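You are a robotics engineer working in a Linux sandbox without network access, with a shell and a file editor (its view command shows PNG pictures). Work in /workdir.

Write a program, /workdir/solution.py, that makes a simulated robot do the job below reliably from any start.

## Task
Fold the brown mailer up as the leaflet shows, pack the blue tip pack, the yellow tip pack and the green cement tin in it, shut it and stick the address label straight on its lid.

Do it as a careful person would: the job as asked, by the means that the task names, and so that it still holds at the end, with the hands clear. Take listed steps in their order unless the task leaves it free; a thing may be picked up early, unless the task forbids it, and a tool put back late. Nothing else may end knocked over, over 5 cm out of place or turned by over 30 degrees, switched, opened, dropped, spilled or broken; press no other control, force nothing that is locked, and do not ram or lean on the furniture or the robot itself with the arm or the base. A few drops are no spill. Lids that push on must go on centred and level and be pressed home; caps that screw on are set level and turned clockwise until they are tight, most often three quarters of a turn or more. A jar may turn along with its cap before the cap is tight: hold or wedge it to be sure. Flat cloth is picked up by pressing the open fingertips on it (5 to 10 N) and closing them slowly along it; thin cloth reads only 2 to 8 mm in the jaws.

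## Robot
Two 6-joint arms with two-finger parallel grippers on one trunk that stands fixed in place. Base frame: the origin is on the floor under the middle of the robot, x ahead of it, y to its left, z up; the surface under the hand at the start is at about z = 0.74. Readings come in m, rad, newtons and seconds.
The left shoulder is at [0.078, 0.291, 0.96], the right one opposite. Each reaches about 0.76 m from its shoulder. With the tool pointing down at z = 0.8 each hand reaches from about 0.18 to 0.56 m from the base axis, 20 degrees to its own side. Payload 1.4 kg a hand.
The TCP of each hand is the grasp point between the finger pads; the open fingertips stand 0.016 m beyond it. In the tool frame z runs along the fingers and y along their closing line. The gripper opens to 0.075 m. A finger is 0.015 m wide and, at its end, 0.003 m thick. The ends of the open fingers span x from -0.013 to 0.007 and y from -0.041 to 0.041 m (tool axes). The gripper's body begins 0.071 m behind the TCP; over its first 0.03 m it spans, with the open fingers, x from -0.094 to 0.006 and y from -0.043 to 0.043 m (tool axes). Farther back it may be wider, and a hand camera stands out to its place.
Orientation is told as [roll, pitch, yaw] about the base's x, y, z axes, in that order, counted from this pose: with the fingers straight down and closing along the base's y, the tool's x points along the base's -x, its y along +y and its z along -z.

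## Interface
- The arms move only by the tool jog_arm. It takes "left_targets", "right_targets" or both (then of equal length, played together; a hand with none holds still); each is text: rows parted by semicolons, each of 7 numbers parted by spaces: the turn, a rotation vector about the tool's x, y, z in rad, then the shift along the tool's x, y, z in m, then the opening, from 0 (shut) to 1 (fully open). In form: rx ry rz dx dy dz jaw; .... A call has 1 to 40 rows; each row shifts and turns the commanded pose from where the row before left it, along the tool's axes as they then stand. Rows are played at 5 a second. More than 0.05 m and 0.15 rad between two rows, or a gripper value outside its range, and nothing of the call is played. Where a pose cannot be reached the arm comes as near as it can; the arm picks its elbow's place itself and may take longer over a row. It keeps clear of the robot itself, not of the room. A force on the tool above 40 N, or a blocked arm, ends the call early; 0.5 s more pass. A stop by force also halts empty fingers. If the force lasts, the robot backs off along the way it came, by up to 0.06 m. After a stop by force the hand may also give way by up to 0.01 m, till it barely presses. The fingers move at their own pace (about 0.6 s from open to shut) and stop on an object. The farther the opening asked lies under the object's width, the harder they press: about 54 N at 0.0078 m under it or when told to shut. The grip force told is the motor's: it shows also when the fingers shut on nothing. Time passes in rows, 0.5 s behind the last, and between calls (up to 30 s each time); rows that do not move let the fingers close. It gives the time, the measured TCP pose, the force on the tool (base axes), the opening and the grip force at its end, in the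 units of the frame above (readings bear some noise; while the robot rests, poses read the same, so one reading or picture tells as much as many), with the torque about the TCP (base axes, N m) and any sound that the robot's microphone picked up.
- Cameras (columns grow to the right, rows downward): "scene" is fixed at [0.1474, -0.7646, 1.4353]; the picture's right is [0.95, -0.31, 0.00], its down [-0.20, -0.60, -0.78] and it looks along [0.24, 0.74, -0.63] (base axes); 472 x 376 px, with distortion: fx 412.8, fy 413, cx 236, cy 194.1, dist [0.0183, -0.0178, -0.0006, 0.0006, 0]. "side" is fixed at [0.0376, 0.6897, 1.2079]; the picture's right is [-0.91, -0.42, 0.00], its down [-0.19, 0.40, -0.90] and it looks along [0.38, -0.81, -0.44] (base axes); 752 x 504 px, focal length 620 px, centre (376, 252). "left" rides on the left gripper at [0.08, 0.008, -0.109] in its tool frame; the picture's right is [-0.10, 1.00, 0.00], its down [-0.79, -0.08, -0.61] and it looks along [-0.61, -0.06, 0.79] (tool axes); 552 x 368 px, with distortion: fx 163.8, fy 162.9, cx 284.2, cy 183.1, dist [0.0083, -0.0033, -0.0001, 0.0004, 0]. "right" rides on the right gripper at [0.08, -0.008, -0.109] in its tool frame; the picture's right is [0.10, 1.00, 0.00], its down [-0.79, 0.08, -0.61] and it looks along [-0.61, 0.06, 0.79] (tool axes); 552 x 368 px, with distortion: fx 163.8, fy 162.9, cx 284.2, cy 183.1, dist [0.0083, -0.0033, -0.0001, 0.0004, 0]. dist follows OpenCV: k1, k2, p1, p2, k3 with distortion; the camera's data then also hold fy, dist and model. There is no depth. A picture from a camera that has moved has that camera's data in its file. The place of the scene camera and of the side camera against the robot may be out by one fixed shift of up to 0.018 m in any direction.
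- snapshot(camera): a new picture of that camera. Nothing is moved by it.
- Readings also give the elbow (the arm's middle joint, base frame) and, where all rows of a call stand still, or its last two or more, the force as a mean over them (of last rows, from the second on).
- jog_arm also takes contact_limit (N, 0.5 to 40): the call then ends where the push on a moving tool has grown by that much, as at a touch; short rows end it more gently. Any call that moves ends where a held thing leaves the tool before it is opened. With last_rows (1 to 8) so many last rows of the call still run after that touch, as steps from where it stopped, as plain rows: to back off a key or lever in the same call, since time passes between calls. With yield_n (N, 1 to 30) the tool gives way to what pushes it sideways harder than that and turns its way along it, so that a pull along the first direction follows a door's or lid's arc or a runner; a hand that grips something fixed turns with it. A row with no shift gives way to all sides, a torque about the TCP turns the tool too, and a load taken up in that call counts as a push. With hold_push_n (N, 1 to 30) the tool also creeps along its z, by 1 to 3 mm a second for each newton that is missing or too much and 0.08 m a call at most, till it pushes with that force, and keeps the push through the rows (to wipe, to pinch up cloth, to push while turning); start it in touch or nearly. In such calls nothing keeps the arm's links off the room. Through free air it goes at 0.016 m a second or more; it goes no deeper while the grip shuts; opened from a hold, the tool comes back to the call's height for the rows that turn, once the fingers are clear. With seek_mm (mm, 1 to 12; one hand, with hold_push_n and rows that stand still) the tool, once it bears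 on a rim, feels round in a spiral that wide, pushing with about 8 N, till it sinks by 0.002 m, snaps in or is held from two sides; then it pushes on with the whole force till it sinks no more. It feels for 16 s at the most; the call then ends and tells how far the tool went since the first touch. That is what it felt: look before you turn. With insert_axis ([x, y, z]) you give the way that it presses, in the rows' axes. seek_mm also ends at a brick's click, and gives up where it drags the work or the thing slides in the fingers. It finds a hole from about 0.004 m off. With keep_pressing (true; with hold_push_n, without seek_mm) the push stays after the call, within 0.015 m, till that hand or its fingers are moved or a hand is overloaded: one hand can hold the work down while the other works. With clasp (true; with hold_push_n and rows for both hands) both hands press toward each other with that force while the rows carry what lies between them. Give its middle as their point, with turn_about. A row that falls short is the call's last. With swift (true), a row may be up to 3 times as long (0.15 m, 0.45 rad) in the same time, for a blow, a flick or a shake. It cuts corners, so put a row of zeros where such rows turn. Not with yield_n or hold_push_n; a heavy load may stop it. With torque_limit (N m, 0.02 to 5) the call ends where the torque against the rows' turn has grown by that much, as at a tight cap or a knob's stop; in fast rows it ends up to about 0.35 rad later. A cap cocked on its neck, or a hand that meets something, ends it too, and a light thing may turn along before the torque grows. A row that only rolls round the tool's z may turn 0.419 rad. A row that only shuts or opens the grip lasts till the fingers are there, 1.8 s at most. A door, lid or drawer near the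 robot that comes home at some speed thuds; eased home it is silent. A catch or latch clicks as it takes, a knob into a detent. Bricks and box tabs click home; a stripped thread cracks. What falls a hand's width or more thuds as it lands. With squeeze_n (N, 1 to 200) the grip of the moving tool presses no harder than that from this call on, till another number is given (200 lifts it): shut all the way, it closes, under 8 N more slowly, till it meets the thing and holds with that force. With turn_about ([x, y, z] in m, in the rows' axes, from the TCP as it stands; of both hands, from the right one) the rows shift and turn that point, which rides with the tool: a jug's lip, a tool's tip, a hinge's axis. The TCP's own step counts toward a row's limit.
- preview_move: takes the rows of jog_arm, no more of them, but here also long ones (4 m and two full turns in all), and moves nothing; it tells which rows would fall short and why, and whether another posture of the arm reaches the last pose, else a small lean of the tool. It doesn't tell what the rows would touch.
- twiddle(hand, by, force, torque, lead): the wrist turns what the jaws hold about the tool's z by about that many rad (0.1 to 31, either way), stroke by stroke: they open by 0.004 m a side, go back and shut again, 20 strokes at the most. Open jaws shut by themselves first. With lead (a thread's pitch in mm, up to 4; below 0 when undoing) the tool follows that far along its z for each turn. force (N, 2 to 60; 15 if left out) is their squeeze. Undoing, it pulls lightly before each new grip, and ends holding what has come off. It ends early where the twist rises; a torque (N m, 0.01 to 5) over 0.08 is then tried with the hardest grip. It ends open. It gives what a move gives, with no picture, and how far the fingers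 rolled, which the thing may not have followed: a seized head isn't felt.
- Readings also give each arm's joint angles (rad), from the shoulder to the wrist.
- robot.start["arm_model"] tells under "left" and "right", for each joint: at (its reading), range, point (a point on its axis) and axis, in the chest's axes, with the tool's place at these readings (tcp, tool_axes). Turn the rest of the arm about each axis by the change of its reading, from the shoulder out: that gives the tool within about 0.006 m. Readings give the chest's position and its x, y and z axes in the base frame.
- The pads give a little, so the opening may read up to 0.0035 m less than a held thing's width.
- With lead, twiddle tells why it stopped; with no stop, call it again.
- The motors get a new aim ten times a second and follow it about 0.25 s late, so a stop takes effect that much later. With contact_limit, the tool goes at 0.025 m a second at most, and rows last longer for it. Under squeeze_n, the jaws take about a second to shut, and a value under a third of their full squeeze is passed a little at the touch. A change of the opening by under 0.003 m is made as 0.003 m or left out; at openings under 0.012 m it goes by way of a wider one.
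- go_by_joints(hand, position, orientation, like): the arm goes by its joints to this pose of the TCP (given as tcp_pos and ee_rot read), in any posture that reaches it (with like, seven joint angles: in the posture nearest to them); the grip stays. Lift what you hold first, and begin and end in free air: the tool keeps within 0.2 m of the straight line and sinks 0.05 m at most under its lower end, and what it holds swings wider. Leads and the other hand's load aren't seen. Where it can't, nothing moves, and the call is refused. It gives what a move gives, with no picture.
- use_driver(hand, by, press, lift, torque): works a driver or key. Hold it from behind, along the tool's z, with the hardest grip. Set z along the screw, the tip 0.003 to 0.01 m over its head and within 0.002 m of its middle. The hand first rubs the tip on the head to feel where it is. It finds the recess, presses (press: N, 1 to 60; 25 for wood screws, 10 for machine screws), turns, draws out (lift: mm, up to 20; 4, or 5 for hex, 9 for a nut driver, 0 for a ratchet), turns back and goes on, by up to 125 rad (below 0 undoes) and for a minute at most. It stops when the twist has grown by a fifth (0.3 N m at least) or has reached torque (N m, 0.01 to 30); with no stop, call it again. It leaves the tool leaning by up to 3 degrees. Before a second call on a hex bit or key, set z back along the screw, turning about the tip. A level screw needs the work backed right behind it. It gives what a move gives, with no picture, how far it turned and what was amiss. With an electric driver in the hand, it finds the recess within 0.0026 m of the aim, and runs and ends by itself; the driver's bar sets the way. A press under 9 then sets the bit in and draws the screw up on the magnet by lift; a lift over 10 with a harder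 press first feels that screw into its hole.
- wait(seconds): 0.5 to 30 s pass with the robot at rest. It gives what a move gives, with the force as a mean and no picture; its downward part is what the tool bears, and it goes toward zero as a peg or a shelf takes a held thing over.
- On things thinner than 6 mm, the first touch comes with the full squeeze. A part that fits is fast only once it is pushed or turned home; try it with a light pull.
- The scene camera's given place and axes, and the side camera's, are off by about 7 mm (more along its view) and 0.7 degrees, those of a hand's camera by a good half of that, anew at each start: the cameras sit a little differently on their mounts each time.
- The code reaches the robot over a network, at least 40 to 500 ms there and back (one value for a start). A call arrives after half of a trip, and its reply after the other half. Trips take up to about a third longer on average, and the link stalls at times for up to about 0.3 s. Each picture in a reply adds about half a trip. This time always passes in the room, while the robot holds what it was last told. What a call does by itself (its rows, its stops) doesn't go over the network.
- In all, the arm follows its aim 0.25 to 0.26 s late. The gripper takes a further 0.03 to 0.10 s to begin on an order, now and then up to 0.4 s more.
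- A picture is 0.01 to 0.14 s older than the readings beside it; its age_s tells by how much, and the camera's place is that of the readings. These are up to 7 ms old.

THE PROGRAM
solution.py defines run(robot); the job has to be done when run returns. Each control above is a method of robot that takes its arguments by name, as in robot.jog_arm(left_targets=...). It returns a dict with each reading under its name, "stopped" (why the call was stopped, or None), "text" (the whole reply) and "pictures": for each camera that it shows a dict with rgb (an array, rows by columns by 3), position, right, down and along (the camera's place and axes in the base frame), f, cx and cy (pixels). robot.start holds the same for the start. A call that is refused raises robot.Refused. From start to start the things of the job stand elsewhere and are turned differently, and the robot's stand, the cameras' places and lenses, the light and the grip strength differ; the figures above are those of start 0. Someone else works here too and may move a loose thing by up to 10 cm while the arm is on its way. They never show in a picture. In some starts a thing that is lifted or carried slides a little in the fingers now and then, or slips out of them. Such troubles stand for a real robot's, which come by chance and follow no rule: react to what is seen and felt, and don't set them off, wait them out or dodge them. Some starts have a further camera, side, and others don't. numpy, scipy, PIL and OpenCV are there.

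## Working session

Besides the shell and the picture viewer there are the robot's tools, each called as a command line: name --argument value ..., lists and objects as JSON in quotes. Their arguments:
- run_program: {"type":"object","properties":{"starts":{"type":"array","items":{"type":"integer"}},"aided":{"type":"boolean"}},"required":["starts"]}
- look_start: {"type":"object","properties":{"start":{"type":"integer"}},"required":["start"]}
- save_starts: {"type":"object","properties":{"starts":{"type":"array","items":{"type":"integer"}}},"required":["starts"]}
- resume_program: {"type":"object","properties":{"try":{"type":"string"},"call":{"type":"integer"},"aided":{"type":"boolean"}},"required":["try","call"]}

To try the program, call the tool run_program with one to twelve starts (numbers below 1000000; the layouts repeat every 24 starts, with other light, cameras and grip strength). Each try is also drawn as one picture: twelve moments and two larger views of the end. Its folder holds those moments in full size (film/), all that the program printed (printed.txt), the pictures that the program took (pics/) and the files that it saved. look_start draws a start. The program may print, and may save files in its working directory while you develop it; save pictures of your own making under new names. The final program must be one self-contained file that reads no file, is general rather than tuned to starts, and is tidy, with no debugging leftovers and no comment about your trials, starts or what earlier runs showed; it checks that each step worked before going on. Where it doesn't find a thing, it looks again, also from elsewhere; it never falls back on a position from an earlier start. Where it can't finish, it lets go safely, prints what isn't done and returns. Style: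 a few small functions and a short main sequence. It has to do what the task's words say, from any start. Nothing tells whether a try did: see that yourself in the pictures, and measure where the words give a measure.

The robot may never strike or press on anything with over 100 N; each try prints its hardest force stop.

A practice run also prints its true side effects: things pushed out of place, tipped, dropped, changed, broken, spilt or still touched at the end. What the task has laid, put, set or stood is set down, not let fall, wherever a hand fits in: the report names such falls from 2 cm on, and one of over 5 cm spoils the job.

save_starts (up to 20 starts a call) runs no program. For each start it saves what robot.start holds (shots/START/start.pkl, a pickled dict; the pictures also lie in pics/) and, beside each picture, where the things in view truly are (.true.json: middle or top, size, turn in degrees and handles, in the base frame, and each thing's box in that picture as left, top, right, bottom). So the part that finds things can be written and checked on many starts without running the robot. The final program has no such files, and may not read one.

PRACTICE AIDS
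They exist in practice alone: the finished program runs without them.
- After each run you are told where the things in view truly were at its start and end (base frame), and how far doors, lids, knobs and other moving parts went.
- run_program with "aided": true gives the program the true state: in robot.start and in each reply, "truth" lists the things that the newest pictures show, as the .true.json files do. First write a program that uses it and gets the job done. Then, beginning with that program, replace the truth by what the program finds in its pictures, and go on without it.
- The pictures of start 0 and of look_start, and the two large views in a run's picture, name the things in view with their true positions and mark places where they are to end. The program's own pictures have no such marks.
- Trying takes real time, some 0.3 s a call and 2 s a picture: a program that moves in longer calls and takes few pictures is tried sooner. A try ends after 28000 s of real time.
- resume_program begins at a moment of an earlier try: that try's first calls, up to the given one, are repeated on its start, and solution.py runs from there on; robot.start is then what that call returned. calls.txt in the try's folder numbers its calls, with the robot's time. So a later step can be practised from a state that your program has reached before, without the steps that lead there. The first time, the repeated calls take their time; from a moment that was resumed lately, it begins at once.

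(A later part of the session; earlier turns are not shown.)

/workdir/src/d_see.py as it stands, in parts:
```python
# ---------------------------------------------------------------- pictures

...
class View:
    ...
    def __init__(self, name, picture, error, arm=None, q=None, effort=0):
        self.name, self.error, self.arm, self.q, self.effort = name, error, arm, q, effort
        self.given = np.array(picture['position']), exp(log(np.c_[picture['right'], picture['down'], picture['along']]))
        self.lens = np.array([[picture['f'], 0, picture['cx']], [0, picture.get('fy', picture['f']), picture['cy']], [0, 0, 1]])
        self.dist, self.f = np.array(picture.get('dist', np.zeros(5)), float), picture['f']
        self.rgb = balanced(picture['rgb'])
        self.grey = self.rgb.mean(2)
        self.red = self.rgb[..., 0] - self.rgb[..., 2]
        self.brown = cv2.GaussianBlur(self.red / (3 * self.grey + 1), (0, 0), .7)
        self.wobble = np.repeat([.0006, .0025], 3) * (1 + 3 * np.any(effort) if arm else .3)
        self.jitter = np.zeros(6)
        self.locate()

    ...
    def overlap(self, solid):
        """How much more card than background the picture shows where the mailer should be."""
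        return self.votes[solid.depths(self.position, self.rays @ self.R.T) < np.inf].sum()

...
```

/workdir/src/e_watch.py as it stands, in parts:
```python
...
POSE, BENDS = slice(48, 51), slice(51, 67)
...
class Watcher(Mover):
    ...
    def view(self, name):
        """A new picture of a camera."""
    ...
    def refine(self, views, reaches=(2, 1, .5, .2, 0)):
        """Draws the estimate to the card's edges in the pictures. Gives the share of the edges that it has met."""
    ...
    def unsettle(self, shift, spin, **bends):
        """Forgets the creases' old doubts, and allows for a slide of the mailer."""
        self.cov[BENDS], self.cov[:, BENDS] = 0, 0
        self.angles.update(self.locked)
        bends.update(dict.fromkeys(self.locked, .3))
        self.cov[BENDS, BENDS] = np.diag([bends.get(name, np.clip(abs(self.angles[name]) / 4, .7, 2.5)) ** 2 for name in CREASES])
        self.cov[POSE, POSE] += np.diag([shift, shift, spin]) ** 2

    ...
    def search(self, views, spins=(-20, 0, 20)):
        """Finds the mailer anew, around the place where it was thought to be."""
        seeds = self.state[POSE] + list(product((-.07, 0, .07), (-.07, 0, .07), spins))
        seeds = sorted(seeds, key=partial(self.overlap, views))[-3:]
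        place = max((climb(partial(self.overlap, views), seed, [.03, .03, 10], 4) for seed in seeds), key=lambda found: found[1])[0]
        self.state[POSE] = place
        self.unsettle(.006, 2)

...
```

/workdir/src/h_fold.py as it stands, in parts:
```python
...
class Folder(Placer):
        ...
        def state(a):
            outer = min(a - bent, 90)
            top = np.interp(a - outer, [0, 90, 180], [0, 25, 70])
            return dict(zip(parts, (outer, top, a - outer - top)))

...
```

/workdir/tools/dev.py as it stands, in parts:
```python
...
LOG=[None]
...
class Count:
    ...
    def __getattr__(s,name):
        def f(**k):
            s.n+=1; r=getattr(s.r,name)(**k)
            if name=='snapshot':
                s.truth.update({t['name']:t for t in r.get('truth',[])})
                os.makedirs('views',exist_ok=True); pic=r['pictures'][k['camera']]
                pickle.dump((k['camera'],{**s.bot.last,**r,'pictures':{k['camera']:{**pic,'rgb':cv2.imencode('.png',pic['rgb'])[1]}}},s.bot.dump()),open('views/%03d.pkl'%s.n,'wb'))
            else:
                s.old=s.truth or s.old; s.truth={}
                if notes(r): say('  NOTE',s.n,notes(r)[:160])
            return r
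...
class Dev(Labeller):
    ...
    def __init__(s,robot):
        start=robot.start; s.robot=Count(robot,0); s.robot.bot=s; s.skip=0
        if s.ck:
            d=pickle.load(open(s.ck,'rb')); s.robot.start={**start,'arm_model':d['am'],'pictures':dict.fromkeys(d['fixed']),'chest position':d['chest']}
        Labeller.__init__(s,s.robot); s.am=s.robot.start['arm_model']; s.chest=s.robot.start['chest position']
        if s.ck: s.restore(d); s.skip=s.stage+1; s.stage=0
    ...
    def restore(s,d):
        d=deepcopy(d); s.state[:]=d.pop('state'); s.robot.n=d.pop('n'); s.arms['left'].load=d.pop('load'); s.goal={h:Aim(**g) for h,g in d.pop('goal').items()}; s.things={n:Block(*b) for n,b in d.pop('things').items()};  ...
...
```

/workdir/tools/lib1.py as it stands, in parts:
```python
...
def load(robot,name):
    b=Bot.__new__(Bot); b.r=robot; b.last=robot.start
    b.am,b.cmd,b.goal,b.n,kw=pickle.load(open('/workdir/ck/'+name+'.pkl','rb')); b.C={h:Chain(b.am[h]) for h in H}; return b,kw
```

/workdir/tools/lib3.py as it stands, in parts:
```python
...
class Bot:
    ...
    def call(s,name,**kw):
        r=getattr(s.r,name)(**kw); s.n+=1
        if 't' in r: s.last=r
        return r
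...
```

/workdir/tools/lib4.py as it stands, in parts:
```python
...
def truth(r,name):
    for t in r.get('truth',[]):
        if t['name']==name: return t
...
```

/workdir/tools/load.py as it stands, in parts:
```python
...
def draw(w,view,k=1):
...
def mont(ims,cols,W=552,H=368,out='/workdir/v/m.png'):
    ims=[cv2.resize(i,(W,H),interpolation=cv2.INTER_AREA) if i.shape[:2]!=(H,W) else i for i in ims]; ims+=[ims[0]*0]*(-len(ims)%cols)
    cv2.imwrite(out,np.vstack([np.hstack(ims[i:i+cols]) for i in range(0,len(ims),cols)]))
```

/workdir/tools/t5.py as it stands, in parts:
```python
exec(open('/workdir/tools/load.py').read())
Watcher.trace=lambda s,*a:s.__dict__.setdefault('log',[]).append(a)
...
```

```bash
cd /workdir && cat tools/sum.py st.sh mk.sh dry.sh; for s in 24 26 27 31; do echo "#### $s"; ./st.sh 099 $s 11 60 | cut -c1-210; done
```

```text
import sys,glob,re
for f in sorted(glob.glob(f'/workdir/runs/{sys.argv[1]}_start*/log.txt'),key=lambda f:int(f.split('start')[1].split('/')[0])):
    out=[];st='';q=[]
    for l in open(f):
        w=l.split()
        if w[0]=='==': st=w[1]
        elif w[0] in('FAILED','DONE','GAVE','STOP'): out.append('@'+st+' '+' '.join(w).replace('FAILED ','F').replace('a move was cut short: ','')[:70])
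        elif w[0]=='NOTE' and 'click' not in l and 'left the tool' not in l: out.append('@'+st+' N'+' '.join(w[1:])[:110])
        elif w[0]=='look' and float(w[3][1:])<.6: q.append(st)
    print(f.split('/')[-2],'; '.join(out),('| low q at '+','.join(dict.fromkeys(q))) if q else '')
#!/bin/bash
# st.sh run start stage [lines] : log of one stage
awk -v s=$3 '/^==/{on=($2==s)} on' /workdir/runs/$1_start$2/log.txt | head -n ${4:-40} | cut -c1-190
#!/bin/bash
# mk.sh 'develop args'  -> dev solution.py
cd /workdir; cat src/[a-z]_*.py tools/dev.py > solution.py; echo "run=develop($1)" >> solution.py; python3 -m py_compile solution.py
#!/bin/bash
export OMP_NUM_THREADS=1 OPENBLAS_NUM_THREADS=1; cd /workdir; timeout 575 python3 tools/dry.py "$1" ${2:-0} 2>&1 | awk '!s[$0]++' | cut -c1-600 | head -40
#### 24
== 11 close_right call 372 t 579.0
  pair 5 0 0.59 [30 105 -7 62] 0.46 [236 123 130 154] [273]
  look 376 l q0.93 n129 [390 -17] -89.3 err[1 2] -0.1 
  pinch 377 l [-94 93 25] d[1 3 1] F[0 0 0] w2.2 
  swung 378 l [-94 18 44] d[1 -2 2] F[-1 1 -6] w2.2 
  pair 4 0 0.66 [40 79 6 112] 0.86 [30 106 -4 61] [56]
  look 380 r q0.96 n91 [385 -21] -88.9 err[-1 0] 0.3 BA43(42) lfe81(96)
  pinch 381 r [94 64 39] d[-1 -1 -3] F[0 0 1] w2.2 
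  swung 383 r [94 18 32] d[-1 -2 -5] F[1 -2 -3] w2.2 
  look 385 ls q0.90 n233 [384 -21] -88.9 err[-1 -1] 0.3 FR66 BA85
  pair 1 0 0.85 [89 120 17 103] 0.65 [35 59 -7 153] [39]
  look 387 l q0.97 n178 [385 -20] -89.2 err[0 0] 0.1 FR60 lbe88
  on 388 l [-103 -37 76] d[-1 4 1] F[0 0 -4] w45.0 
  both 389 l [-101 24 73] d[-3 3 3] F[1 0 -13] w45.2 
  look 393 rsS q0.89 n384 [384 -20] -89.1 err[-1 0] 0.1 FR84 li23(25)
  pair 5 0 0.53 [41 46 3 71] 0.84 [87 146 -3 110] [39]
  NOTE 394 stopped in row 4 (right hand): the held thing left the tool; the commanded pose is now the measured one
  look 396 r q0.61 n132 [386 -18] -89.2 err[2 3] -1.0 TILT 3 FR84(60) BA90 lfe81(57) lbe88(74) lo37(14) ro43
  NOTE 409 stopped in row 2 (right hand): the held thing left the tool; the commanded pose is now the measured one
  follow 250 r [76 -5 41] d[1 2 7] F[1 3 -9] w28.3 
  pinch 412 r [91 -5 41] d[3 2 7] F[-1 3 -6] w21.4 
  FAILED 412 the right hand missed its grip
  travel r 0.1 q [-5 192] [-5 128] [164 154]
  look 420 lrsS q0.06 n670 [353 -166] -31.6 err[127 89] 32.6 TILT 70 FR33(61) BA109(75) lfe82(63) lbe88(71) rfe82(89) ro64(90) rt11(27) ri0(116)
  look 424 lrsS q0.07 n504 [348 -188] -50.6 err[122 67] 13.6 TILT 69 FR48(61) BA109(75) lfe82(63) lbe88(71) rfe82(89) ro65(90)
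  found btp 0.40 [223 180] 114 err [1 1] -1.4
  found ytp 0.43 [261 239] 101 err [1 1] -0.2
  found gct 0.43 [648 206] 0 err [2 0] -43.8
  plan 0.390,-0.020,-90
  pair 17 13 0.83 [28 -19 -19 118] 0.18 [13 192 -19 90] [6]
  travel l 0.1 q [237 212] [-28 150] [-28 150]
  look 437 lsS q0.20 n368 [318 -268] -81.1 err[106 21] -26.9 TILT 78 FR49(61) BA112(74) LI0(-7) lw0(-6) rfe82(89) ro64(90)
  FAILED 437 the mailer has moved
GAVE UP
#### 26
== 11 close_right call 309 t 554.8
  pair 6 0 0.55 [38 110 -10 114] 0.47 [238 123 110 213] [191]
  look 313 l q0.94 n112 [382 -104] -91.8 err[-1 0] 0.9 
  pinch 314 l [-95 91 23] d[0 0 -1] F[0 0 0] w2.0 
  swung 315 l [-91 18 55] d[4 -2 15] F[1 6 -12] w2.0 
  pair 2 0 0.45 [45 68 9 65] 0.94 [38 109 -10 162] [60]
  look 319 rsS q0.30 n330 [372 -100] -95.8 err[-8 6] -2.2 TILT 8 FR69 BA38(26)
  pinch 320 r [97 69 37] d[2 -2 -3] F[0 0 1] w2.1 
  swung 322 r [98 1 18] d[3 -19 -18] F[1 -2 3] w2.1 
  look 324 ls q0.91 n188 [348 -100] -95.9 err[1 2] -0.2 FR65 BA83(82)
  pair 2 0 0.98 [88 88 26 169] 0.47 [36 13 -11 120] [52]
  look 326 l q0.98 n172 [348 -99] -95.5 err[1 3] 0.2 
  on 327 l [-100 -39 74] d[1 3 -1] F[0 -1 -4] w44.9 
  both 328 l [-94 20 71] d[2 0 2] F[0 0 -13] w45.1 
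  look 332 rsS q0.69 n350 [346 -101] -95.6 err[-1 1] 0.1 FR87 lo30(30) ro31(31) ri20(21)
  pair 3 0 0.47 [38 5 3 113] 0.98 [87 114 -2 169] [53]
  look 334 r q0.79 n168 [347 -100] -95.8 err[0 1] -0.1 
  NOTE 348 stopped in row 2 (right hand): the held thing left the tool; the commanded pose is now the measured one
  follow 250 r [70 -1 39] d[-5 6 6] F[-2 0 -3] w25.9 
  pinch 350 r [90 -1 38] d[2 6 5] F[-1 0 -2] w8.1 
  NOTE 352 right hand out of reach, approached as far as the arm can: row 9 (row 9: the arm would meet the robot's body; short by 0.011 m and 0.035 rad)
  FAILED 352 a move was cut short: out of reach
  NOTE 354 right hand out of reach, approached as far as the arm can: row 4 (row 4: the arm would meet the robot's body; short by 0.019 m and 0.0 rad)
  travel r 0.1 q [-16 116] [-16 110] [121 213]
  look 360 lrsS q0.10 n738 [333 -130] -79.4 err[41 98] 9.3 TILT 22 FR96(80) BA91(80) lbe90(83) lo27 rfe84(90) ro44(90) rt14(52) ri-2(114)
  look 364 lrsS q0.05 n703 [338 -128] -82.2 err[46 100] 6.5 TILT 22 FR96(80) BA94(80) lbe90(83) li17 rfe84(90) ro43(90) rt10(52)
  found btp 0.27 [376 241] 2 err [1 1] 0.4
  found ytp 0.32 [487 205] 79 err [1 2] 2.1
  found gct 0.34 [638 45] 0 err [0 -4] 64.7
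  plan 0.390,-0.100,-90
  pair 31 39 0.85 [24 -9 -14 182] 0.28 [-8 161 -14 -20] [69]
  NOTE 375 left hand out of reach, approached as far as the arm can: row 7 (row 7: the arm would meet the robot's body; short by 0.033 m and 0.07 rad)
  FAILED 375 a move was cut short: out of reach
GAVE UP
#### 27
== 11 close_right call 286 t 508.1
  pair 6 0 0.30 [37 130 -11 80] 0.47 [236 123 112 221] [189]
  look 290 l q0.88 n122 [411 -108] -87.2 err[0 0] -0.2 
  pinch 291 l [-96 92 23] d[-1 1 -1] F[0 0 1] w2.1 
  swung 292 l [-91 19 58] d[4 -1 18] F[0 6 -11] w2.1 
  pair 2 0 0.40 [45 105 8 77] 0.91 [37 130 -11 93] [66]
  look 296 rsS q0.20 n263 [387 -112] -88.7 err[-20 -4] 0.3 TILT 9 BA37(26) ro43(40)
  FAILED 296 the mailer has moved
  look 304 lrsS q0.62 n793 [409 -112] -92.4 err[1 -1] -0.4 TILT 6 FR75(62) BA0 lbe89 ro40(39)
  look 308 lrsS q0.69 n758 [415 -109] -92.9 err[7 2] -0.9 TILT 6 FR69(62) ro37(39)
  found btp 0.36 [637 123] 15 err [3 -3] 0.3
  found ytp 0.45 [525 119] 68 err [3 -4] 1.4
  found gct 0.43 [328 172] 0 err [1 1] 71.0
  pair 8 0 0.60 [5 143 -20 86] 0.47 [236 123 118 218] [199]
  look 319 l q0.82 n131 [409 -111] -92.7 err[0 0] -0.7 TILT 6 FR69(62) BA-0(7) li25(26)
  pinch 320 l [-97 92 21] d[-2 1 -2] F[0 -1 1] w2.1 
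  swung 321 l [-78 28 87] d[17 8 47] F[2 12 -15] w2.1 
  pair 2 0 0.47 [45 93 7 89] 0.85 [5 136 -11 100] [67]
  look 325 rsS q0.11 n335 [370 -121] -90.1 err[-44 4] 6.9 TILT 27 BA35(14) rbe89(102) ro39(39)
  FAILED 325 the mailer has moved
GAVE UP
#### 31
== 11 close_right call 283 t 458.7
  pair 5 0 0.10 [31 154 -6 92] 0.47 [237 123 124 257] [272]
  look 289 lsS q0.22 n557 [425 -27] -86.3 err[-17 0] -0.6 lbe86(92)
  pinch 290 l [-96 85 24] d[-1 -6 1] F[0 0 0] w1.8 
  NOTE 291 stopped in row 3 (left hand): the force on the tool passed its limit at 40 N (the readings are from after the stop); the commanded pose is now the measured one
  FAILED 291 a move was cut short: stopped in row 3 (left hand): the force on the tool passed its limit at 40 N (the readings are from after the stop); the commanded pose is now the measured
  look 297 lrsS q0.89 n889 [461 -19] -86.9 err[1 0] -0.2 lo31(30)
  look 301 lrsS q0.91 n946 [461 -19] -87.0 err[2 0] -0.3 
  found btp 0.38 [740 270] 151 err [4 -1] 0.1
  found ytp 0.38 [545 283] 143 err [3 -1] -1.5
  found gct 0.42 [618 179] 0 err [2 2] -79.3
  pair 8 0 0.67 [-13 165 -16 87] 0.47 [237 123 129 256] [289]
  look 312 l q0.93 n135 [462 -18] -87.2 err[3 0] -0.5 lbe87(91)
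  pinch 313 l [-95 92 23] d[0 1 0] F[0 0 0] w2.2 
  swung 314 l [-89 17 46] d[6 -3 5] F[-1 3 -6] w2.2 
  pair 4 0 0.01 [39 154 5 103] 0.67 [-13 166 -10 110] [68]
  look 316 r q0.86 n85 [456 -25] -88.1 err[3 0] -0.4 TILT 3 BA43(38) lfe80(89) ro33(36)
  pinch 317 r [95 64 44] d[0 -2 2] F[0 0 0] w2.2 
  swung 319 r [94 18 34] d[-1 -2 -3] F[1 -1 -4] w2.2 
  look 321 ls q0.78 n234 [453 -25] -88.6 err[1 1] -0.9 FR56 BA84
  pair 1 0 0.74 [89 178 21 151] 0.92 [34 129 -8 202] [47]
  look 323 l q0.96 n166 [455 -24] -88.2 err[3 2] -0.5 
  on 324 l [-101 -55 77] d[0 -1 1] F[0 0 -5] w43.9 
  both 325 l [-98 22 72] d[-1 2 2] F[0 0 -13] w44.3 
  look 329 rsS q0.83 n390 [454 -25] -88.4 err[1 1] -0.7 FR86 lfe82(78)
  pair 5 0 0.85 [41 116 3 116] 0.73 [87 218 -4 150] [47]
  look 331 r q0.85 n113 [453 -25] -88.2 err[1 2] -0.5 lfe82(78)
  NOTE 344 stopped in row 2 (left hand): the force on the tool passed its limit at 40 N (the readings are from after the stop); the commanded pose is now the measured one
  follow 250 r [71 -4 78] d[0 0 0] F[0 0 0] w36.4 
  FAILED 344 a move was cut short: stopped in row 2 (left hand): the force on the tool passed its limit at 40 N (the readings are from after the stop); the commanded pose is now the measured
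GAVE UP
```

```bash
cd /workdir && ls runs/099_start26 runs/099_start26/film; ls runs/099_start26/pics | awk -F_ '$1>=310 && $1<=335' | grep png | tr '\n' ' '; cat tools/mont.py tools/dry.py tools/load.py; sed -n 308,322p runs/099_start26/calls.txt | cut -c1-200
```

```text
runs/099_start26:
calls.txt
ck1.pkl
ck10.pkl
ck2.pkl
ck3.pkl
ck4.pkl
ck5.pkl
ck6.pkl
ck7.pkl
ck8.pkl
ck9.pkl
film
film.png
log.txt
pics
printed.txt
solution.py
views

runs/099_start26/film:
00_0s.png
01_44s.png
02_78s.png
03_153s.png
04_233s.png
05_326s.png
06_402s.png
07_411s.png
08_493s.png
09_589s.png
10_659s.png
11_689s.png
310_right.png 312_scene.png 316_right.png 319_left.png 325_left.png 326_right.png 327_scene.png 329_left.png import sys
from PIL import Image, ImageDraw
# usage: mont.py out cols scale file[:l,t,r,b] ...
out,cols,sc=sys.argv[1],int(sys.argv[2]),float(sys.argv[3]); ims=[]
for f in sys.argv[4:]:
    n,*c=f.split(':'); im=Image.open(n).convert('RGB')
    if c: im=im.crop([int(x) for x in c[0].split(',')])
    k=sc if sc<20 else sc/im.size[0]
    im=im.resize((int(im.size[0]*k),int(im.size[1]*k)),Image.LANCZOS); ImageDraw.Draw(im).text((3,3),n.split('/')[-1],fill='red'); ims.append(im)
w=max(i.size[0] for i in ims); h=max(i.size[1] for i in ims)
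W=Image.new('RGB',(w*cols,h*((len(ims)+cols-1)//cols)))
for k,i in enumerate(ims): W.paste(i,((k%cols)*w,(k//cols)*h))
W.save(out)
import sys,pickle,glob,json,time,os,io
for f in sorted(glob.glob('/workdir/src/[a-z]_*.py'))+['/workdir/tools/dev.py']: exec(compile(open(f).read(),f,'exec'))
def things(s): return {t['name']:t for f in glob.glob(f'/workdir/shots/{s}/pics/*.true.json') for t in json.load(open(f))['things']}
class Fake:
    Refused=KeyError
    def __init__(s,start): s.start=pickle.load(open(f'/workdir/shots/{start}/start.pkl','rb')); s.start.update(text='',stopped=None)
    def __getattr__(s,n): return lambda **k:s.start
class Dry(Dev):
    dry=True; roomy=False
    def joints(s,h): return s.wanted[h] if h in s.wanted else Dev.joints(s,h)
    def look(s,*a,**k): s.angles.update(s.locked); return 0
    def view(s,*a): pass
    def grasped(s,*a,**k): pass
    def inside(s,n): s.travel('left', PEEK); return True
    def sight(s,*a): pass
    def label_slip(s): s.watch('left',hanging(s.aim('right'),[0,0,0,14]).mean(0),unit(V*.64+Z*.77)); return NONE
    def carries(s,h): return h in s.loads
    def shove(s,*a): s.clicks+=1
    def locate(s,n):
        t=s.T[n]; s.things.setdefault(n,Block(np.array(t['centre']),t['yaw'],SIZES[n]))
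    def shift(s,n,goal,square=False):
        say('  shift',short(n),mm(s.things[n].centre[:2]),mm(goal[:2])); Dev.shift(s,n,goal,square)
        if square: s.things[n]=s.things[n]._replace(yaw=0)
    def calibrate(s):
        m=s.T['brown mailer']; s.state[POSE]=*m['centre'][:2],m['yaw']
        for h in HANDS:
            s.park(OTHER[h])
            for p in SURVEY: s.hover(h,*p)
        s.park('right')
    def back_off(s): raise Done
def dry(start,stop=0,setup=None):
    LOG[0]=io.StringIO(); Dry.stop=stop; b=Dry(Fake(start)); b.T=things(start)
    if setup: setup(b)
    try: fold_up(b); b.pack_all(); shut(b); label(b); say('DONE')
    except Done: pass
    except Failed as e: say('FAILED',e)
    return LOG[0].getvalue()
def brief(start):
    import contextlib,traceback
    t=time.time()
    with contextlib.redirect_stdout(io.StringIO()):
        try: L=dry(start,int(sys.argv[2])).split('\n')
        except Exception: return traceback.format_exc()[-250:]
    out=[]; st=0
    for l in L:
        if l.startswith('=='): st=l.split()[1]
        if l.startswith('  pair'):
            v=[float(x) for x in re.findall(r'-?[\d.]+',l)][2:]
            if min(v[0],v[5])<.06 or min(v[1],v[6])<5 or min(v[2],v[7])<3 or min(v[3],v[8])<-13 or min(v[4],v[9])<3 or v[10]<15: out.append('@'+st+' '+' '.join('%s%g'%(k,x) for k,x,lim in zip('qtscoQTSCOg',v,(.06,5,3,-13,3)*2+(15,)) if x<lim))
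        elif l.startswith(('  travel','  FAIL','FAIL','DONE','  shift')): out.append('@'+st+l)
    return '%d (%.0fs) '%(start,time.time()-t)+re.sub(' +',' ',' '.join(out))
if __name__=='__main__':
    from multiprocessing import Pool
    with Pool(2) as p:
        for l in p.imap(brief,eval(sys.argv[1])): print(l,flush=True)
import sys,pickle,glob,json,time
for f in 'a_math b_arm c_box d_see e_move e_watch'.split(): exec(compile(open(f'/workdir/src/{f}.py').read(),f,'exec'))
np.set_printoptions(precision=2,suppress=True,linewidth=200)
class Rb:
    def __init__(s,start): s.start=pickle.load(open(f'/workdir/shots/{start}/start.pkl','rb'))
def things(s): return {t['name']:t for f in glob.glob(f'/workdir/shots/{s}/pics/*.true.json') for t in json.load(open(f))['things']}
def draw(w,view,k=1):
    im=cv2.resize(np.clip(view.rgb,0,255).astype('u1')[...,::-1],None,fx=k,fy=k); hid=cv2.resize(np.isnan(view.open).astype('u1'),None,fx=k,fy=k)>0; im[hid,0]=im[hid,0]//2+60
    solid=Solid(w.pose,w.angles); _,P,out=view.rim(solid)
    allp=apply(solid.turns[RIM_PANEL],RIM_POINT)+solid.shifts[RIM_PANEL]
    put=lambda p,c:[cv2.circle(im,tuple(np.round((q+.5)*k-.5).astype(int)),k//2,c,-1) for q in p if abs(q).max()<3000]
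    put(view.project(allp),(255,255,0))
    if len(P):
        px,n,pl=view.across(P,out); d=view.card_edges(px,n,np.full(len(P),2.5)); put(px[np.isfinite(d)],(0,255,0)); put(px[~np.isfinite(d)],(0,0,255))
    return im
def mont(ims,cols,W=552,H=368,out='/workdir/v/m.png'):
    ims=[cv2.resize(i,(W,H),interpolation=cv2.INTER_AREA) if i.shape[:2]!=(H,W) else i for i in ims]; ims+=[ims[0]*0]*(-len(ims)%cols)
    cv2.imwrite(out,np.vstack([np.hstack(ims[i:i+cols]) for i in range(0,len(ims),cols)]))
308 555.6 s snapshot
309 556.1 s snapshot
310 559.2 s jog_arm
311 562.7 s jog_arm
312 566.0 s jog_arm
313 566.4 s snapshot
314 569.2 s jog_arm
315 572.1 s jog_arm
316 575.6 s jog_arm
317 575.9 s snapshot
318 576.5 s snapshot
319 577.0 s snapshot
320 581.4 s jog_arm
321 583.9 s jog_arm
322 587.7 s jog_arm
```

```bash
cd /workdir && cat > tools/vw.py <<'E'
import sys,pickle,cv2,numpy as np,glob
# vw.py cols size RUN:START:call[,call..] ... -> v/m.png (fixed cameras are cropped about the mailer)
cols,S=int(sys.argv[1]),int(sys.argv[2]); ims=[]
for a in sys.argv[3:]:
    run,st,calls=a.split(':')
    for c in calls.split(','):
        cam,r,d=pickle.load(open(f'/workdir/runs/{run}_start{st}/views/{int(c):03d}.pkl','rb')); p=r['pictures'][cam]; im=cv2.imdecode(p['rgb'],1)[...,::-1].copy()
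        if cam in('scene','side'):
            q=np.array([*d['state'][48:50],.81])-p['position']; z=q@p['along']; k=int(.21*p['f']/z)
            im=cv2.getRectSubPix(im,(2*k,int(1.6*k)),(int(p['cx']+p['f']*(q@p['right'])/z),int(p['cy']+p['f']*(q@p['down'])/z)))
        else: im=im[:,46:506]
        im=cv2.resize(im,(S,S*4//5),interpolation=cv2.INTER_CUBIC); cv2.putText(im,f'{st}:{c} {cam}',(3,12),0,.4,(0,0,255)); ims.append(im)
ims+=[ims[0]*0]*(-len(ims)%cols)
cv2.imwrite('/workdir/v/m.png',np.vstack([np.hstack(ims[i:i+cols]) for i in range(0,len(ims),cols)]))
E
python3 tools/vw.py 3 480 099:26:317,318,319 099:27:294,295,296
```

```text
(no output)
```

View /workdir/v/m.png

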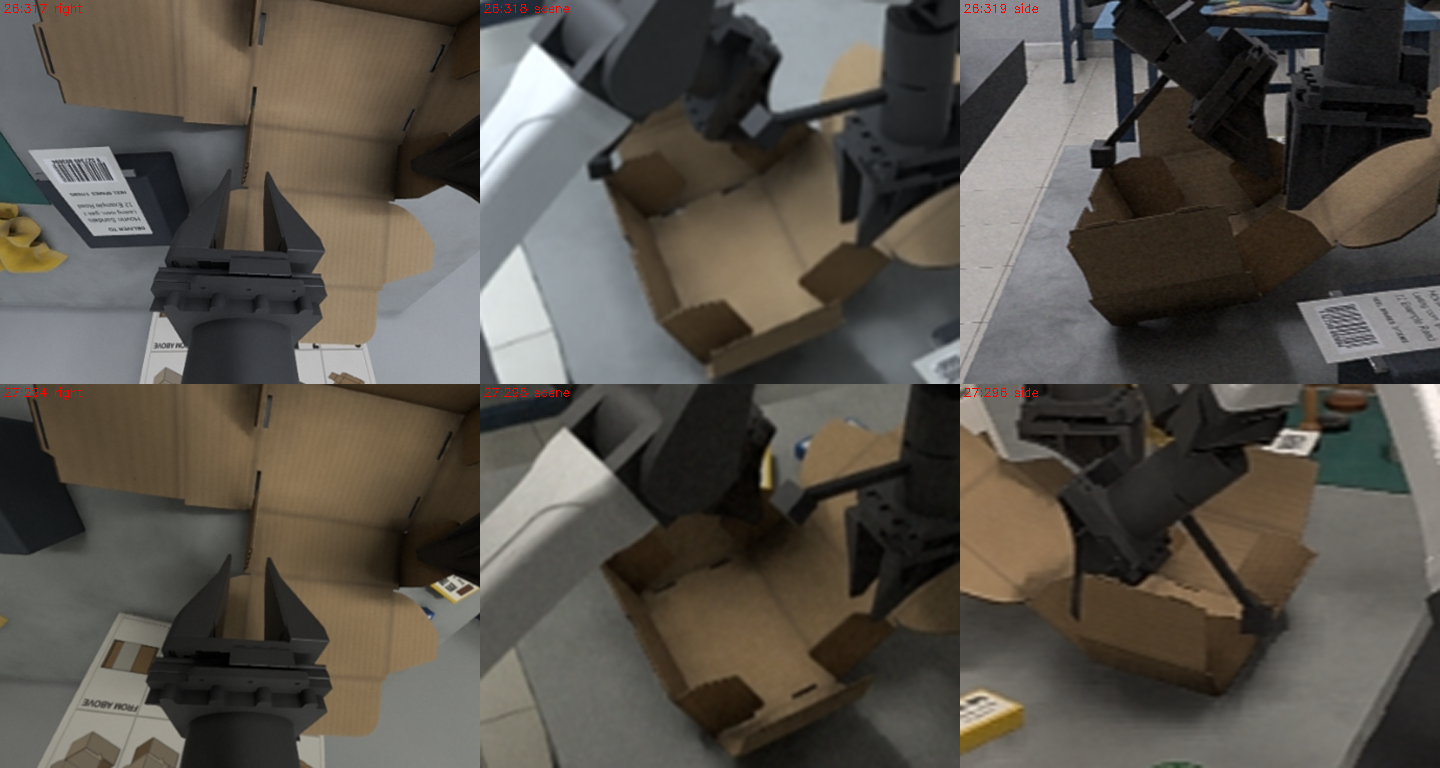

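```bash
cd /workdir && ./st.sh 099 25 4 40 | cut -c1-150; ./st.sh 099 24 4 40 | cut -c1-150; ./st.sh 099 31 10 | tail -3;  ./st.sh 099 26 8 | cut -c1-150; python3 tools/vw.py 3 400 099:31:283,287,288,289,329,331
```

```text
== 4 stand_front call 85 t 132.1
  pair 0 52 0.77 [26 26 57 133] 0.98 [25 147 145 80] [58]
  look 88 l q0.96 n134 [386 -84] -91.5 err[-1 -1] -0.4 
  look 91 r q0.95 n153 [386 -83] -91.1 err[-1 0] -0.1 
  floor 92 r [154 -85 1] d[1 -2 1] F[0 0 -3] w44.5 
  seated 93 r [148 -84 1] d[0 -1 0] F[-7 0 -10] w45.1 
  pried 94 r [135 -84 37] d[0 -1 0] F[-6 0 -3] w45.1 
  look 98 lrs q0.74 n427 [386 -84] -91.2 err[-1 0] -0.2 rfe17(17)
  pair 7 212 0.30 [20 1 41 183] 0.98 [24 146 1 80] [45]
  look 100 r q0.95 n143 [387 -82] -91.3 err[0 2] -0.2 
  wedged 102 r [110 -124 5] d[5 -1 2] F[-3 6 -6] w29.8 
  follow 85 r [105 -66 67] d[1 -3 0] F[0 0 0] w29.4 
  pinch 109 r [117 -64 58] d[2 -3 -2] F[0 0 1] w0.0 
  FAILED 109 the right hand missed its grip
  look 117 lrsS q0.98 n1044 [387 -84] -91.0 err[0 -1] 0.1 FR3(4)
  look 121 lrsS q0.97 n1041 [387 -84] -91.0 err[0 -1] 0.1 
  found btp 0.51 [505 192] 174 err [2 0] 0.0
  found ytp 0.41 [237 205] 125 err [1 1] -0.3
  found gct 0.38 [575 112] 0 err [0 1] -30.9
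  pair 7 107 0.30 [20 1 41 182] 0.41 [19 122 25 119] [26]
  look 132 l q0.98 n176 [387 -84] -91.0 err[0 -1] 0.1 
  look 135 r q0.94 n122 [387 -83] -90.8 err[0 1] 0.3 
  wedged 137 r [108 -122 4] d[3 1 1] F[-3 3 -1] w30.4 
  follow 85 r [106 -68 66] d[2 -4 0] F[0 0 1] w30.1 
  pinch 144 r [116 -66 57] d[1 -4 -2] F[0 0 1] w0.0 
  FAILED 144 the right hand missed its grip
GAVE UP
== 4 stand_front call 150 t 205.4
  pair 0 19 0.83 [26 33 57 125] 0.92 [25 59 139 44] [48]
  look 153 l q0.98 n188 [387 -19] -89.4 err[-1 0] -0.2 
  look 156 r q0.98 n140 [388 -18] -89.1 err[0 1] 0.1 
  floor 157 r [153 -83 0] d[1 0 0] F[0 0 -3] w45.4 
  seated 158 r [147 -81 0] d[-1 2 0] F[-7 0 -11] w46.0 
  pried 159 r [134 -82 36] d[-1 1 0] F[-6 0 -4] w46.0 
  look 163 lrs q0.96 n462 [389 -19] -89.2 err[1 0] 0.0 rfe16(17)
  pair 7 205 0.53 [21 5 41 117] 0.23 [21 155 14 121] [31]
  look 166 l q0.94 n139 [389 -18] -89.1 err[0 1] 0.2 
  look 169 r q0.99 n133 [390 -19] -89.4 err[1 0] -0.2 
  wedged 171 r [113 -127 2] d[8 -4 -2] F[-4 4 -1] w30.7 
  follow 85 r [112 -62 68] d[8 1 2] F[-3 3 -1] w30.7 
  pinch 178 r [114 -78 64] d[-1 -17 4] F[1 3 -6] w2.8 
  look 182 lrs q0.96 n395 [390 -19] -89.1 err[1 0] 0.1 FR42(42) rfe0(2)
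  pair 12 78 0.31 [58 36 41 72] 0.78 [26 132 16 124] [47]
  look 186 l q1.00 n118 [389 -19] -89.1 err[0 0] 0.1 
  look 189 r q0.90 n119 [388 -18] -88.7 err[-1 1] 0.5 
  follow 148 r [71 -14 41] d[1 -8 6] F[-2 3 -6] w30.5 
  over 198 r [71 -14 41] d[1 -8 6] F[-2 3 -6] w30.5 
  look 203 lrs q0.94 n353 [389 -19] -88.9 err[0 0] 0.3 FR71(72)
  pinch 273 l [-175 5 72] d[-4 -1 2] F[1 0 -1] w2.2 
  follow 88 l [-98 4 136] d[3 -2 0] F[3 1 -1] w2.2 
  look 283 lrs q0.95 n355 [442 -27] -86.5 err[0 0] -0.8 lbe86(92) lo40(41) lt4(-0) li17(22)
== 8 stand_back_ear right call 172 t 325.1
  pair 4 116 1.11 [26 149 15 17] 0.88 [20 200 10 80] [37]
  look 175 l q0.97 n103 [382 -104] -92.2 err[-2 -1] 0.5 
  look 178 r q0.99 n103 [382 -102] -91.8 err[-1 1] 0.9 
  floor 179 r [153 83 0] d[1 -4 0] F[-1 1 -4] w45.0 
  seated 180 r [147 84 0] d[0 -3 0] F[-7 1 -12] w45.5 
  pried 181 r [131 84 39] d[1 -3 -2] F[-6 0 -3] w45.6 
  look 185 lrs q0.92 n338 [383 -104] -92.0 err[0 0] 0.6 rbe20(20)
  pair 0 342 0.57 [28 189 46 -11] 0.88 [20 198 10 82] [16]
  look 187 r q0.90 n93 [383 -101] -91.8 err[-1 2] 0.9 
  follow 176 r [55 87 5] d[-1 0 -1] F[0 0 1] w30.0 
  over 200 r [55 87 5] d[-1 0 -1] F[0 0 1] w30.0 
  look 205 lrs q0.88 n308 [383 -103] -92.1 err[0 0] 0.6 rbe14(16)
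  FAILED 205 the right back ear has not stayed up
  look 213 lrsS q0.90 n945 [383 -104] -92.0 err[-1 0] 0.7 
  look 217 lrsS q0.90 n939 [383 -104] -92.0 err[-1 0] 0.7 
  found btp 0.28 [376 241] 2 err [1 2] 0.4
  found ytp 0.34 [487 205] 80 err [1 2] 2.6
  found gct 0.33 [639 46] 0 err [0 -3] 64.7
  pair 4 280 1.06 [24 148 22 -9] 0.99 [24 146 9 107] [14]
  look 228 l q0.98 n108 [382 -105] -92.2 err[-1 -1] 0.5 rbe17(16)
  look 231 r q0.92 n117 [383 -103] -92.2 err[-1 1] 0.5 
  follow 176 r [56 88 8] d[0 1 2] F[0 0 -1] w30.0 
  over 244 r [56 88 8] d[0 1 2] F[0 0 -1] w30.0 
  look 249 lrs q0.95 n395 [383 -103] -92.0 err[0 0] 0.7 rbe90(92)
```

View /workdir/v/m.png

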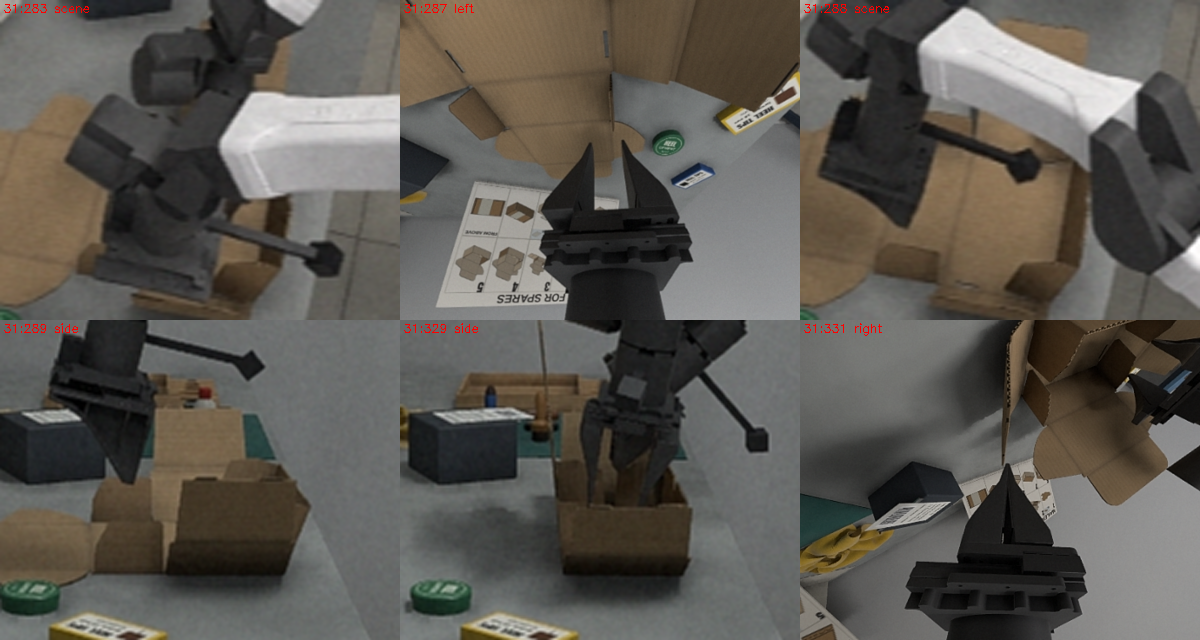

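```bash
cd /workdir && cat src/d_see.py | sed -n 1,200p
```

```text
# ---------------------------------------------------------------- pictures

CREASES = list(PANELS)[1:]
FINGER_RIM = np.array([(.005, .0584, -.041), (.005, .0539, -.031), (.005, .0494, -.021), (.005, .0454, -.011), (.005, .0436, 0),
                       (.005, .0422, .008), (.005, .0409, .016), (.005, .0379, .016), (-.007, .0379, .016),
                       (-.0135, .0379, .008), (-.0205, .0379, 0), (-.0297, .0379, -.011)])


def flap(name):
    """A panel and all that hang on it."""
    return [name] + [part for child, panel in PANELS.items() if panel.parent == name for part in flap(child)]


def rim_samples():
    """Points along the edges of all panels: the panel, the point, the outward normal, and whether the edge is a cut one."""
    found = []
    for k, panel in enumerate(PANELS.values()):
        for a, b, normal in zip(panel.outline, np.roll(panel.outline, -1, 0), panel.normals):
            count = int((norm(b - a) - .004) / .005)
            for point in a + np.outer((np.arange(count) + 1) / (count + 1), b - a):
                cut = all(other.beside(point + normal * .001) > 0 for other in PANELS.values())
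                notch = abs(point[0]) < .014 and point[1] < -.12
                tab = abs(point[0]) > .249 and .017 < abs(point[1]) < .042
                if not notch:
                    found.append((k, point + tab * normal * .002, normal, cut))
    return [np.array(column) for column in zip(*found)]


RIM_PANEL, RIM_POINT, RIM_NORMAL, RIM_CUT = rim_samples()
MOVED_BY = np.array([[name in flap(hinge) for hinge in CREASES] for name in PANELS])


class Solid:
    """The mailer's panels as they stand in the room."""

    def __init__(self, pose, angles):
        frames = fold(angles).values()
        self.turns = pose[0] @ np.array([R for R, _ in frames])
        self.shifts = np.array([t for _, t in frames]) @ pose[0].T + pose[1]

    def depths(self, origin, rays, face=0):
        """How far each ray goes till it meets the middle of the card, or with face -1 or 1 its outer or inner face."""
        nearest = np.full(len(rays), np.inf)
        for panel, R, t in zip(PANELS.values(), self.turns, self.shifts):
            corners = (panel.outline + Z * face * CARD / 2) @ R.T + t - origin
            height = corners[0] @ R[:, 2]
            hit = np.flatnonzero((np.cross(corners, np.roll(corners, -1, 0)) * height @ rays.T).min(0) > 0)
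            nearest[hit] = np.minimum(nearest[hit], height / (rays[hit] @ R[:, 2]))
        return nearest

    def leverage(self, panels, points, pulls):
        """How far points of panels go along their pulls for a degree of each crease."""
        hinges = apply(self.turns, [p.hinge for p in PANELS.values()]) + self.shifts
        spins = apply(self.turns, [p.axis for p in PANELS.values()])
        return rad(dot(spins[1:], np.cross(points[:, None] - hinges[1:], pulls[:, None]))) * MOVED_BY[panels]


def balanced(rgb):
    """The picture with its grey things made neutral."""
    rgb = rgb.astype(np.float32)
    few = rgb[::4, ::4].reshape(-1, 3) + 1
    share = few / few.mean(1, keepdims=True)
    return rgb / np.median(share[(np.ptp(share, axis=1) < .24) & (few.max(1) < 245)], 0).astype(np.float32)


def sample(image, pixels):
    """Bilinear values at pixels [rows, columns, 2]; nan outside the picture."""
    return cv2.remap(image, pixels.astype(np.float32), None, cv2.INTER_LINEAR, borderValue=(np.nan,) * 4)


class View:
    """A picture and its camera. error is the part of the estimate that places the camera."""

    def __init__(self, name, picture, error, arm=None, q=None, effort=0):
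        self.name, self.error, self.arm, self.q, self.effort = name, error, arm, q, effort
        self.given = np.array(picture['position']), exp(log(np.c_[picture['right'], picture['down'], picture['along']]))
        self.lens = np.array([[picture['f'], 0, picture['cx']], [0, picture.get('fy', picture['f']), picture['cy']], [0, 0, 1]])
        self.dist, self.f = np.array(picture.get('dist', np.zeros(5)), float), picture['f']
        self.rgb = balanced(picture['rgb'])
        self.grey = self.rgb.mean(2)
        self.red = self.rgb[..., 0] - self.rgb[..., 2]
        self.brown = cv2.GaussianBlur(self.red / (3 * self.grey + 1), (0, 0), .7)
        self.wobble = np.repeat([.0006, .0025], 3) * (1 + 3 * np.any(effort) if arm else .3)
        self.jitter = np.zeros(6)
        self.locate()

    def locate(self):
        """Places the camera by the present estimate."""
        position, R = self.given
        if self.arm:
            (read, T0), (tcp, T) = self.arm.chain(self.q)[:2], self.arm.true(self.q, self.effort)[:2]
            position, R = tcp + T @ ((position - read) @ T0 + self.error[12:15]), T @ exp(self.error[15:]) @ T0.T @ R
        else:
            position, R = position + self.error[:3], exp(self.error[3:]) @ R
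        self.position, self.R = position + self.jitter[:3], exp(self.jitter[3:]) @ R

    def sensitivity(self):
        """The camera's shift and turn for a change in each of its errors."""
        columns, position, R = [], self.position, self.R
        for change in np.eye(len(self.error)) * 1e-5:
            self.error += change
            self.locate()
            self.error -= change
            columns.append(np.r_[self.position - position, log(self.R @ R.T)] / 1e-5)
        self.locate()
        return np.array(columns).T

    def project(self, points):
        """Pixels of points; those behind the camera land far outside the picture."""
        seen = (points - self.position) @ self.R
        x, y = (seen[..., k] / np.maximum(seen[..., 2], 1e-4) for k in (0, 1))
        (k1, k2, p1, p2, k3), r = self.dist, np.minimum(x * x + y * y, 5 if self.arm else 1)
        gain = 1 + r * (k1 + r * (k2 + r * k3))
        bent = np.stack([x * gain + 2 * p1 * x * y + p2 * (r + 2 * x * x), y * gain + p1 * (r + 2 * y * y) + 2 * p2 * x * y], -1)
        return np.where(seen[..., 2:] > .02, bent * self.lens.diagonal()[:2] + self.lens[:2, 2], -1e4)

    def mask(self, centres, radii):
        """Marks what the robot's spheres hide, and sorts a grid of rays into card and not card."""
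        step = round(self.grey.shape[1] / 140)
        pixels = np.stack(np.meshgrid(*(np.arange(0, n, step) for n in self.grey.shape[::-1])), -1)
        rays = unit(np.c_[cv2.undistortPoints(pixels.reshape(-1, 1, 2).astype(float), self.lens, self.dist)[:, 0],
                          np.ones(pixels.size // 2)])
        seen = (centres - self.position) @ self.R
        far = norm(seen, axis=1)
        cone = np.sqrt(np.maximum(1 - ((radii + .003) / far) ** 2, 0)) + (far < radii + .02)
        hidden = (rays @ unit(seen).T > cone).any(1).reshape(pixels.shape[:2]).astype(np.float32)
        hidden = cv2.warpAffine(hidden, np.eye(2, 3) * step, self.grey.shape[::-1]) > .3
        self.open = np.where(hidden | ((self.grey < 42) & (self.brown < .09)), np.nan, 1).astype(np.float32)
        votes = np.nan_to_num(np.clip((self.brown - .075) / .02, -1, 1) * self.open)[::step, ::step].ravel()
        self.rays, self.votes = rays[votes != 0], votes[votes != 0]

    def overlap(self, solid):
        """How much more card than background the picture shows where the mailer should be."""
        return self.votes[solid.depths(self.position, self.rays @ self.R.T) < np.inf].sum()

    def rim(self, solid):
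        """The mailer's edges that stand against the background: panels, points, and the outward way across the ray."""
        R = solid.turns[RIM_PANEL]
        points, normals, faces = apply(R, RIM_POINT) + solid.shifts[RIM_PANEL], apply(R, RIM_NORMAL), R[..., 2]
        rays = points - self.position
        out = unit(np.cross(np.cross(faces, normals), rays))
        out *= np.sign(dot(out, normals))[:, None]
        outmost = faces * (np.sign(dot(out, faces)) * CARD / 2)[:, None]
        points = points + outmost * np.where(RIM_CUT & (dot(normals, rays) < 0), -.45, 1)[:, None]
        reach = 4 * norm(rays, axis=1)[:, None] / self.f
        keep = np.isfinite(sample(self.open, self.project(points + out * [-reach, reach]))).all(0) & (abs(dot(out, normals)) > .12)
        for gap, face in (.0005, -1), (.0005, 1), (.003, 0), (reach, 0):
            keep &= solid.depths(self.position, rays + outmost + out * gap, face) == np.inf
        return RIM_PANEL[keep], points[keep], out[keep]

    def across(self, points, out):
        """Pixels of edge points, the edge's outward normals in the picture, and pixels per metre along them."""
        pixels = self.project(points)
        moved = np.stack([self.project(points + 1e-5 * way) - pixels for way in np.eye(3)], 1) / 1e-5
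        along = np.einsum('ni,nij->nj', np.cross(out, points - self.position), moved)
        normals = unit(along[:, ::-1] * [1, -1])
        pulls = apply(moved, normals)
        sign = np.sign(dot(pulls, out))[:, None]
        return pixels, normals * sign, pulls * sign

    def card_edges(self, pixels, normals, reach):
        """For each normal, the nearest offset within reach at which brown turns to grey; nan where there is none."""
        offsets = np.arange(-int(reach.max()) - 4, int(reach.max()) + 4.6, .5)
        brown, red, free = np.moveaxis(sample(np.dstack([self.brown, self.red, self.open]),
                                              pixels[:, None] + normals[:, None] * offsets[:, None]), -1, 0)
        i = np.arange(8, len(offsets) - 9)
        inside, outside = (brown[:, i - 8] + brown[:, i - 6]) / 2, (brown[:, i + 8] + brown[:, i + 6]) / 2
        middle = (red[:, i - 6] + red[:, i + 6]) / 2
        before, after = red[:, i] - middle, red[:, i + 1] - middle
        found = offsets[i] + .5 * before / np.maximum(before - after, 1e-6) + .225
        good = (before > 0) & (after <= 0) & (inside > .1) & (inside < .3) & (outside < inside - .07) & (outside < .09)
        good &= (free[:, i + 8] * free[:, i - 6] == 1) & (abs(found) < reach[:, None])
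        return np.where(good.any(1), found[np.arange(len(found)), np.where(good, abs(found), 99).argmin(1)], np.nan)

    def strength(self, name):
        """How much each pixel looks like the rim of a thing."""
        r, g, b = np.moveaxis(self.rgb / (3 * self.grey[..., None] + 30), -1, 0)
        if name == LABEL:
            return np.log(self.rgb[..., 2] + 10) * self.open
        hue = {'blue': b - (r + g) / 2 - .03, 'yellow': np.minimum(2 * g - r - b, r - b) - .025, 'green': g - np.maximum(r, b) - .02}
        return np.clip(hue[name.split()[0]] / .12, 0, 1) * self.open

    def contrast(self, image, corners, width):
        """How much stronger an image is just inside the outline of a convex body than just outside it."""
        pixels = self.project(corners)
        if pixels.min() < -2000:
            return 0
        hull = cv2.convexHull(pixels.astype(np.float32))[:, 0]
        sides = np.roll(hull, -1, 0) - hull
        along = hull + sides * np.linspace(.05, .95, 12)[:, None, None]
        normals = unit(sides[:, ::-1] * [1, -1]) * max(width * self.f / norm(corners[0] - self.position), .8)
        return np.nansum((sample(image, along - normals) - sample(image, along + normals)) * norm(sides, axis=1))

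    def finger_shift(self):
        """How far the open fingers show from where the camera's mount puts them, in tool axes."""
        tcp, T = self.arm.true(self.q)[:2]
        ends = np.concatenate([np.stack([FINGER_RIM[:-1], FINGER_RIM[1:]], 1), np.stack([FINGER_RIM[1:], FINGER_RIM[:-1]], 1) * [1, -1, 1]])
        ends = np.repeat(ends, 3, 0) @ T.T + tcp
        points = ends[:, 0] + (ends[:, 1] - ends[:, 0]) * np.resize([.2, .5, .8], len(ends))[:, None]
        out, shift = np.cross(points - self.position, ends[:, 1] - ends[:, 0]), np.zeros(3)
```

```bash
cd /workdir && cat > tools/rv.py <<'E'
import sys,pickle,glob,json,time,os,io
for f in sorted(glob.glob('/workdir/src/[a-z]_*.py'))+['/workdir/tools/dev.py']: exec(compile(open(f).read(),f,'exec'))
src=open('/workdir/tools/load.py').read(); exec(src[src.index('def draw'):])
LOG[0]=sys.stdout
class Replay:
    Refused=KeyError
    def __init__(s,run,st,n): s.dir=f'/workdir/runs/{run}_start{st}/views/'; s.n=n-1; s.truth=s.old={}
    def snapshot(s,camera):
        while True:
            s.n+=1; cam,r,d=pickle.load(open(s.dir+'%03d.pkl'%s.n,'rb'))
            if cam==camera: break
        p=r['pictures'][cam]; s.truth.update({t['name']:t for t in r.get('truth',[])}); return {'pictures':{cam:{**p,'rgb':cv2.imdecode(p['rgb'],1)}}}
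def at(run,st,n):
    cam,r,d=pickle.load(open(f'/workdir/runs/{run}_start{st}/views/{n:03d}.pkl','rb'))
    class R: start={**r,'arm_model':d['am'],'pictures':dict.fromkeys(d['fixed']),'chest position':d['chest']}; Refused=KeyError
    b=Dev(R); b.restore(d); b.robot=Replay(run,st,n); b.last=r; return b
E
cat > /tmp/t.py <<'E'
exec(open('/workdir/tools/rv.py').read())
b=at('099',31,287); v=b.view('left'); ims=[draw(b,v,2)]; b.unsettle(.004,1.5); print(b.state[POSE],b.refine([v]),b.state[POSE],b.n_edges); ims.append(draw(b,v,2))
b=at('099',31,287); vs=[b.view(n) for n in('left','scene','side')]; print([b.overlap([v]) for v in vs]); b.search(vs); print([b.overlap([v]) for v in vs],b.state[POSE]);print(b.refine(vs),b.state[POSE])
b=at('099',31,287); vs=[b.view(n) for n in('left','scene','side')]; b.unsettle(.004,1.5); print(b.refine(vs),b.state[POSE]); ims+=[draw(b,v,2) for v in vs[1:]]
mont(ims,2,660,440)
E
python3 /tmp/t.py
```

```text
[  0.44  -0.03 -86.55] 0.007751937984496124 [  0.44  -0.03 -86.55] 129
[np.float32(3510.1577), np.float32(577.0774), np.float32(376.67984)]
[np.float32(3889.8762), np.float32(468.5392), np.float32(298.69366)] [  0.42  -0.03 -86.5 ]
0.24156305506216696 [  0.42  -0.03 -86.79]
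0.7229601518026565 [  0.44  -0.03 -86.69]
```

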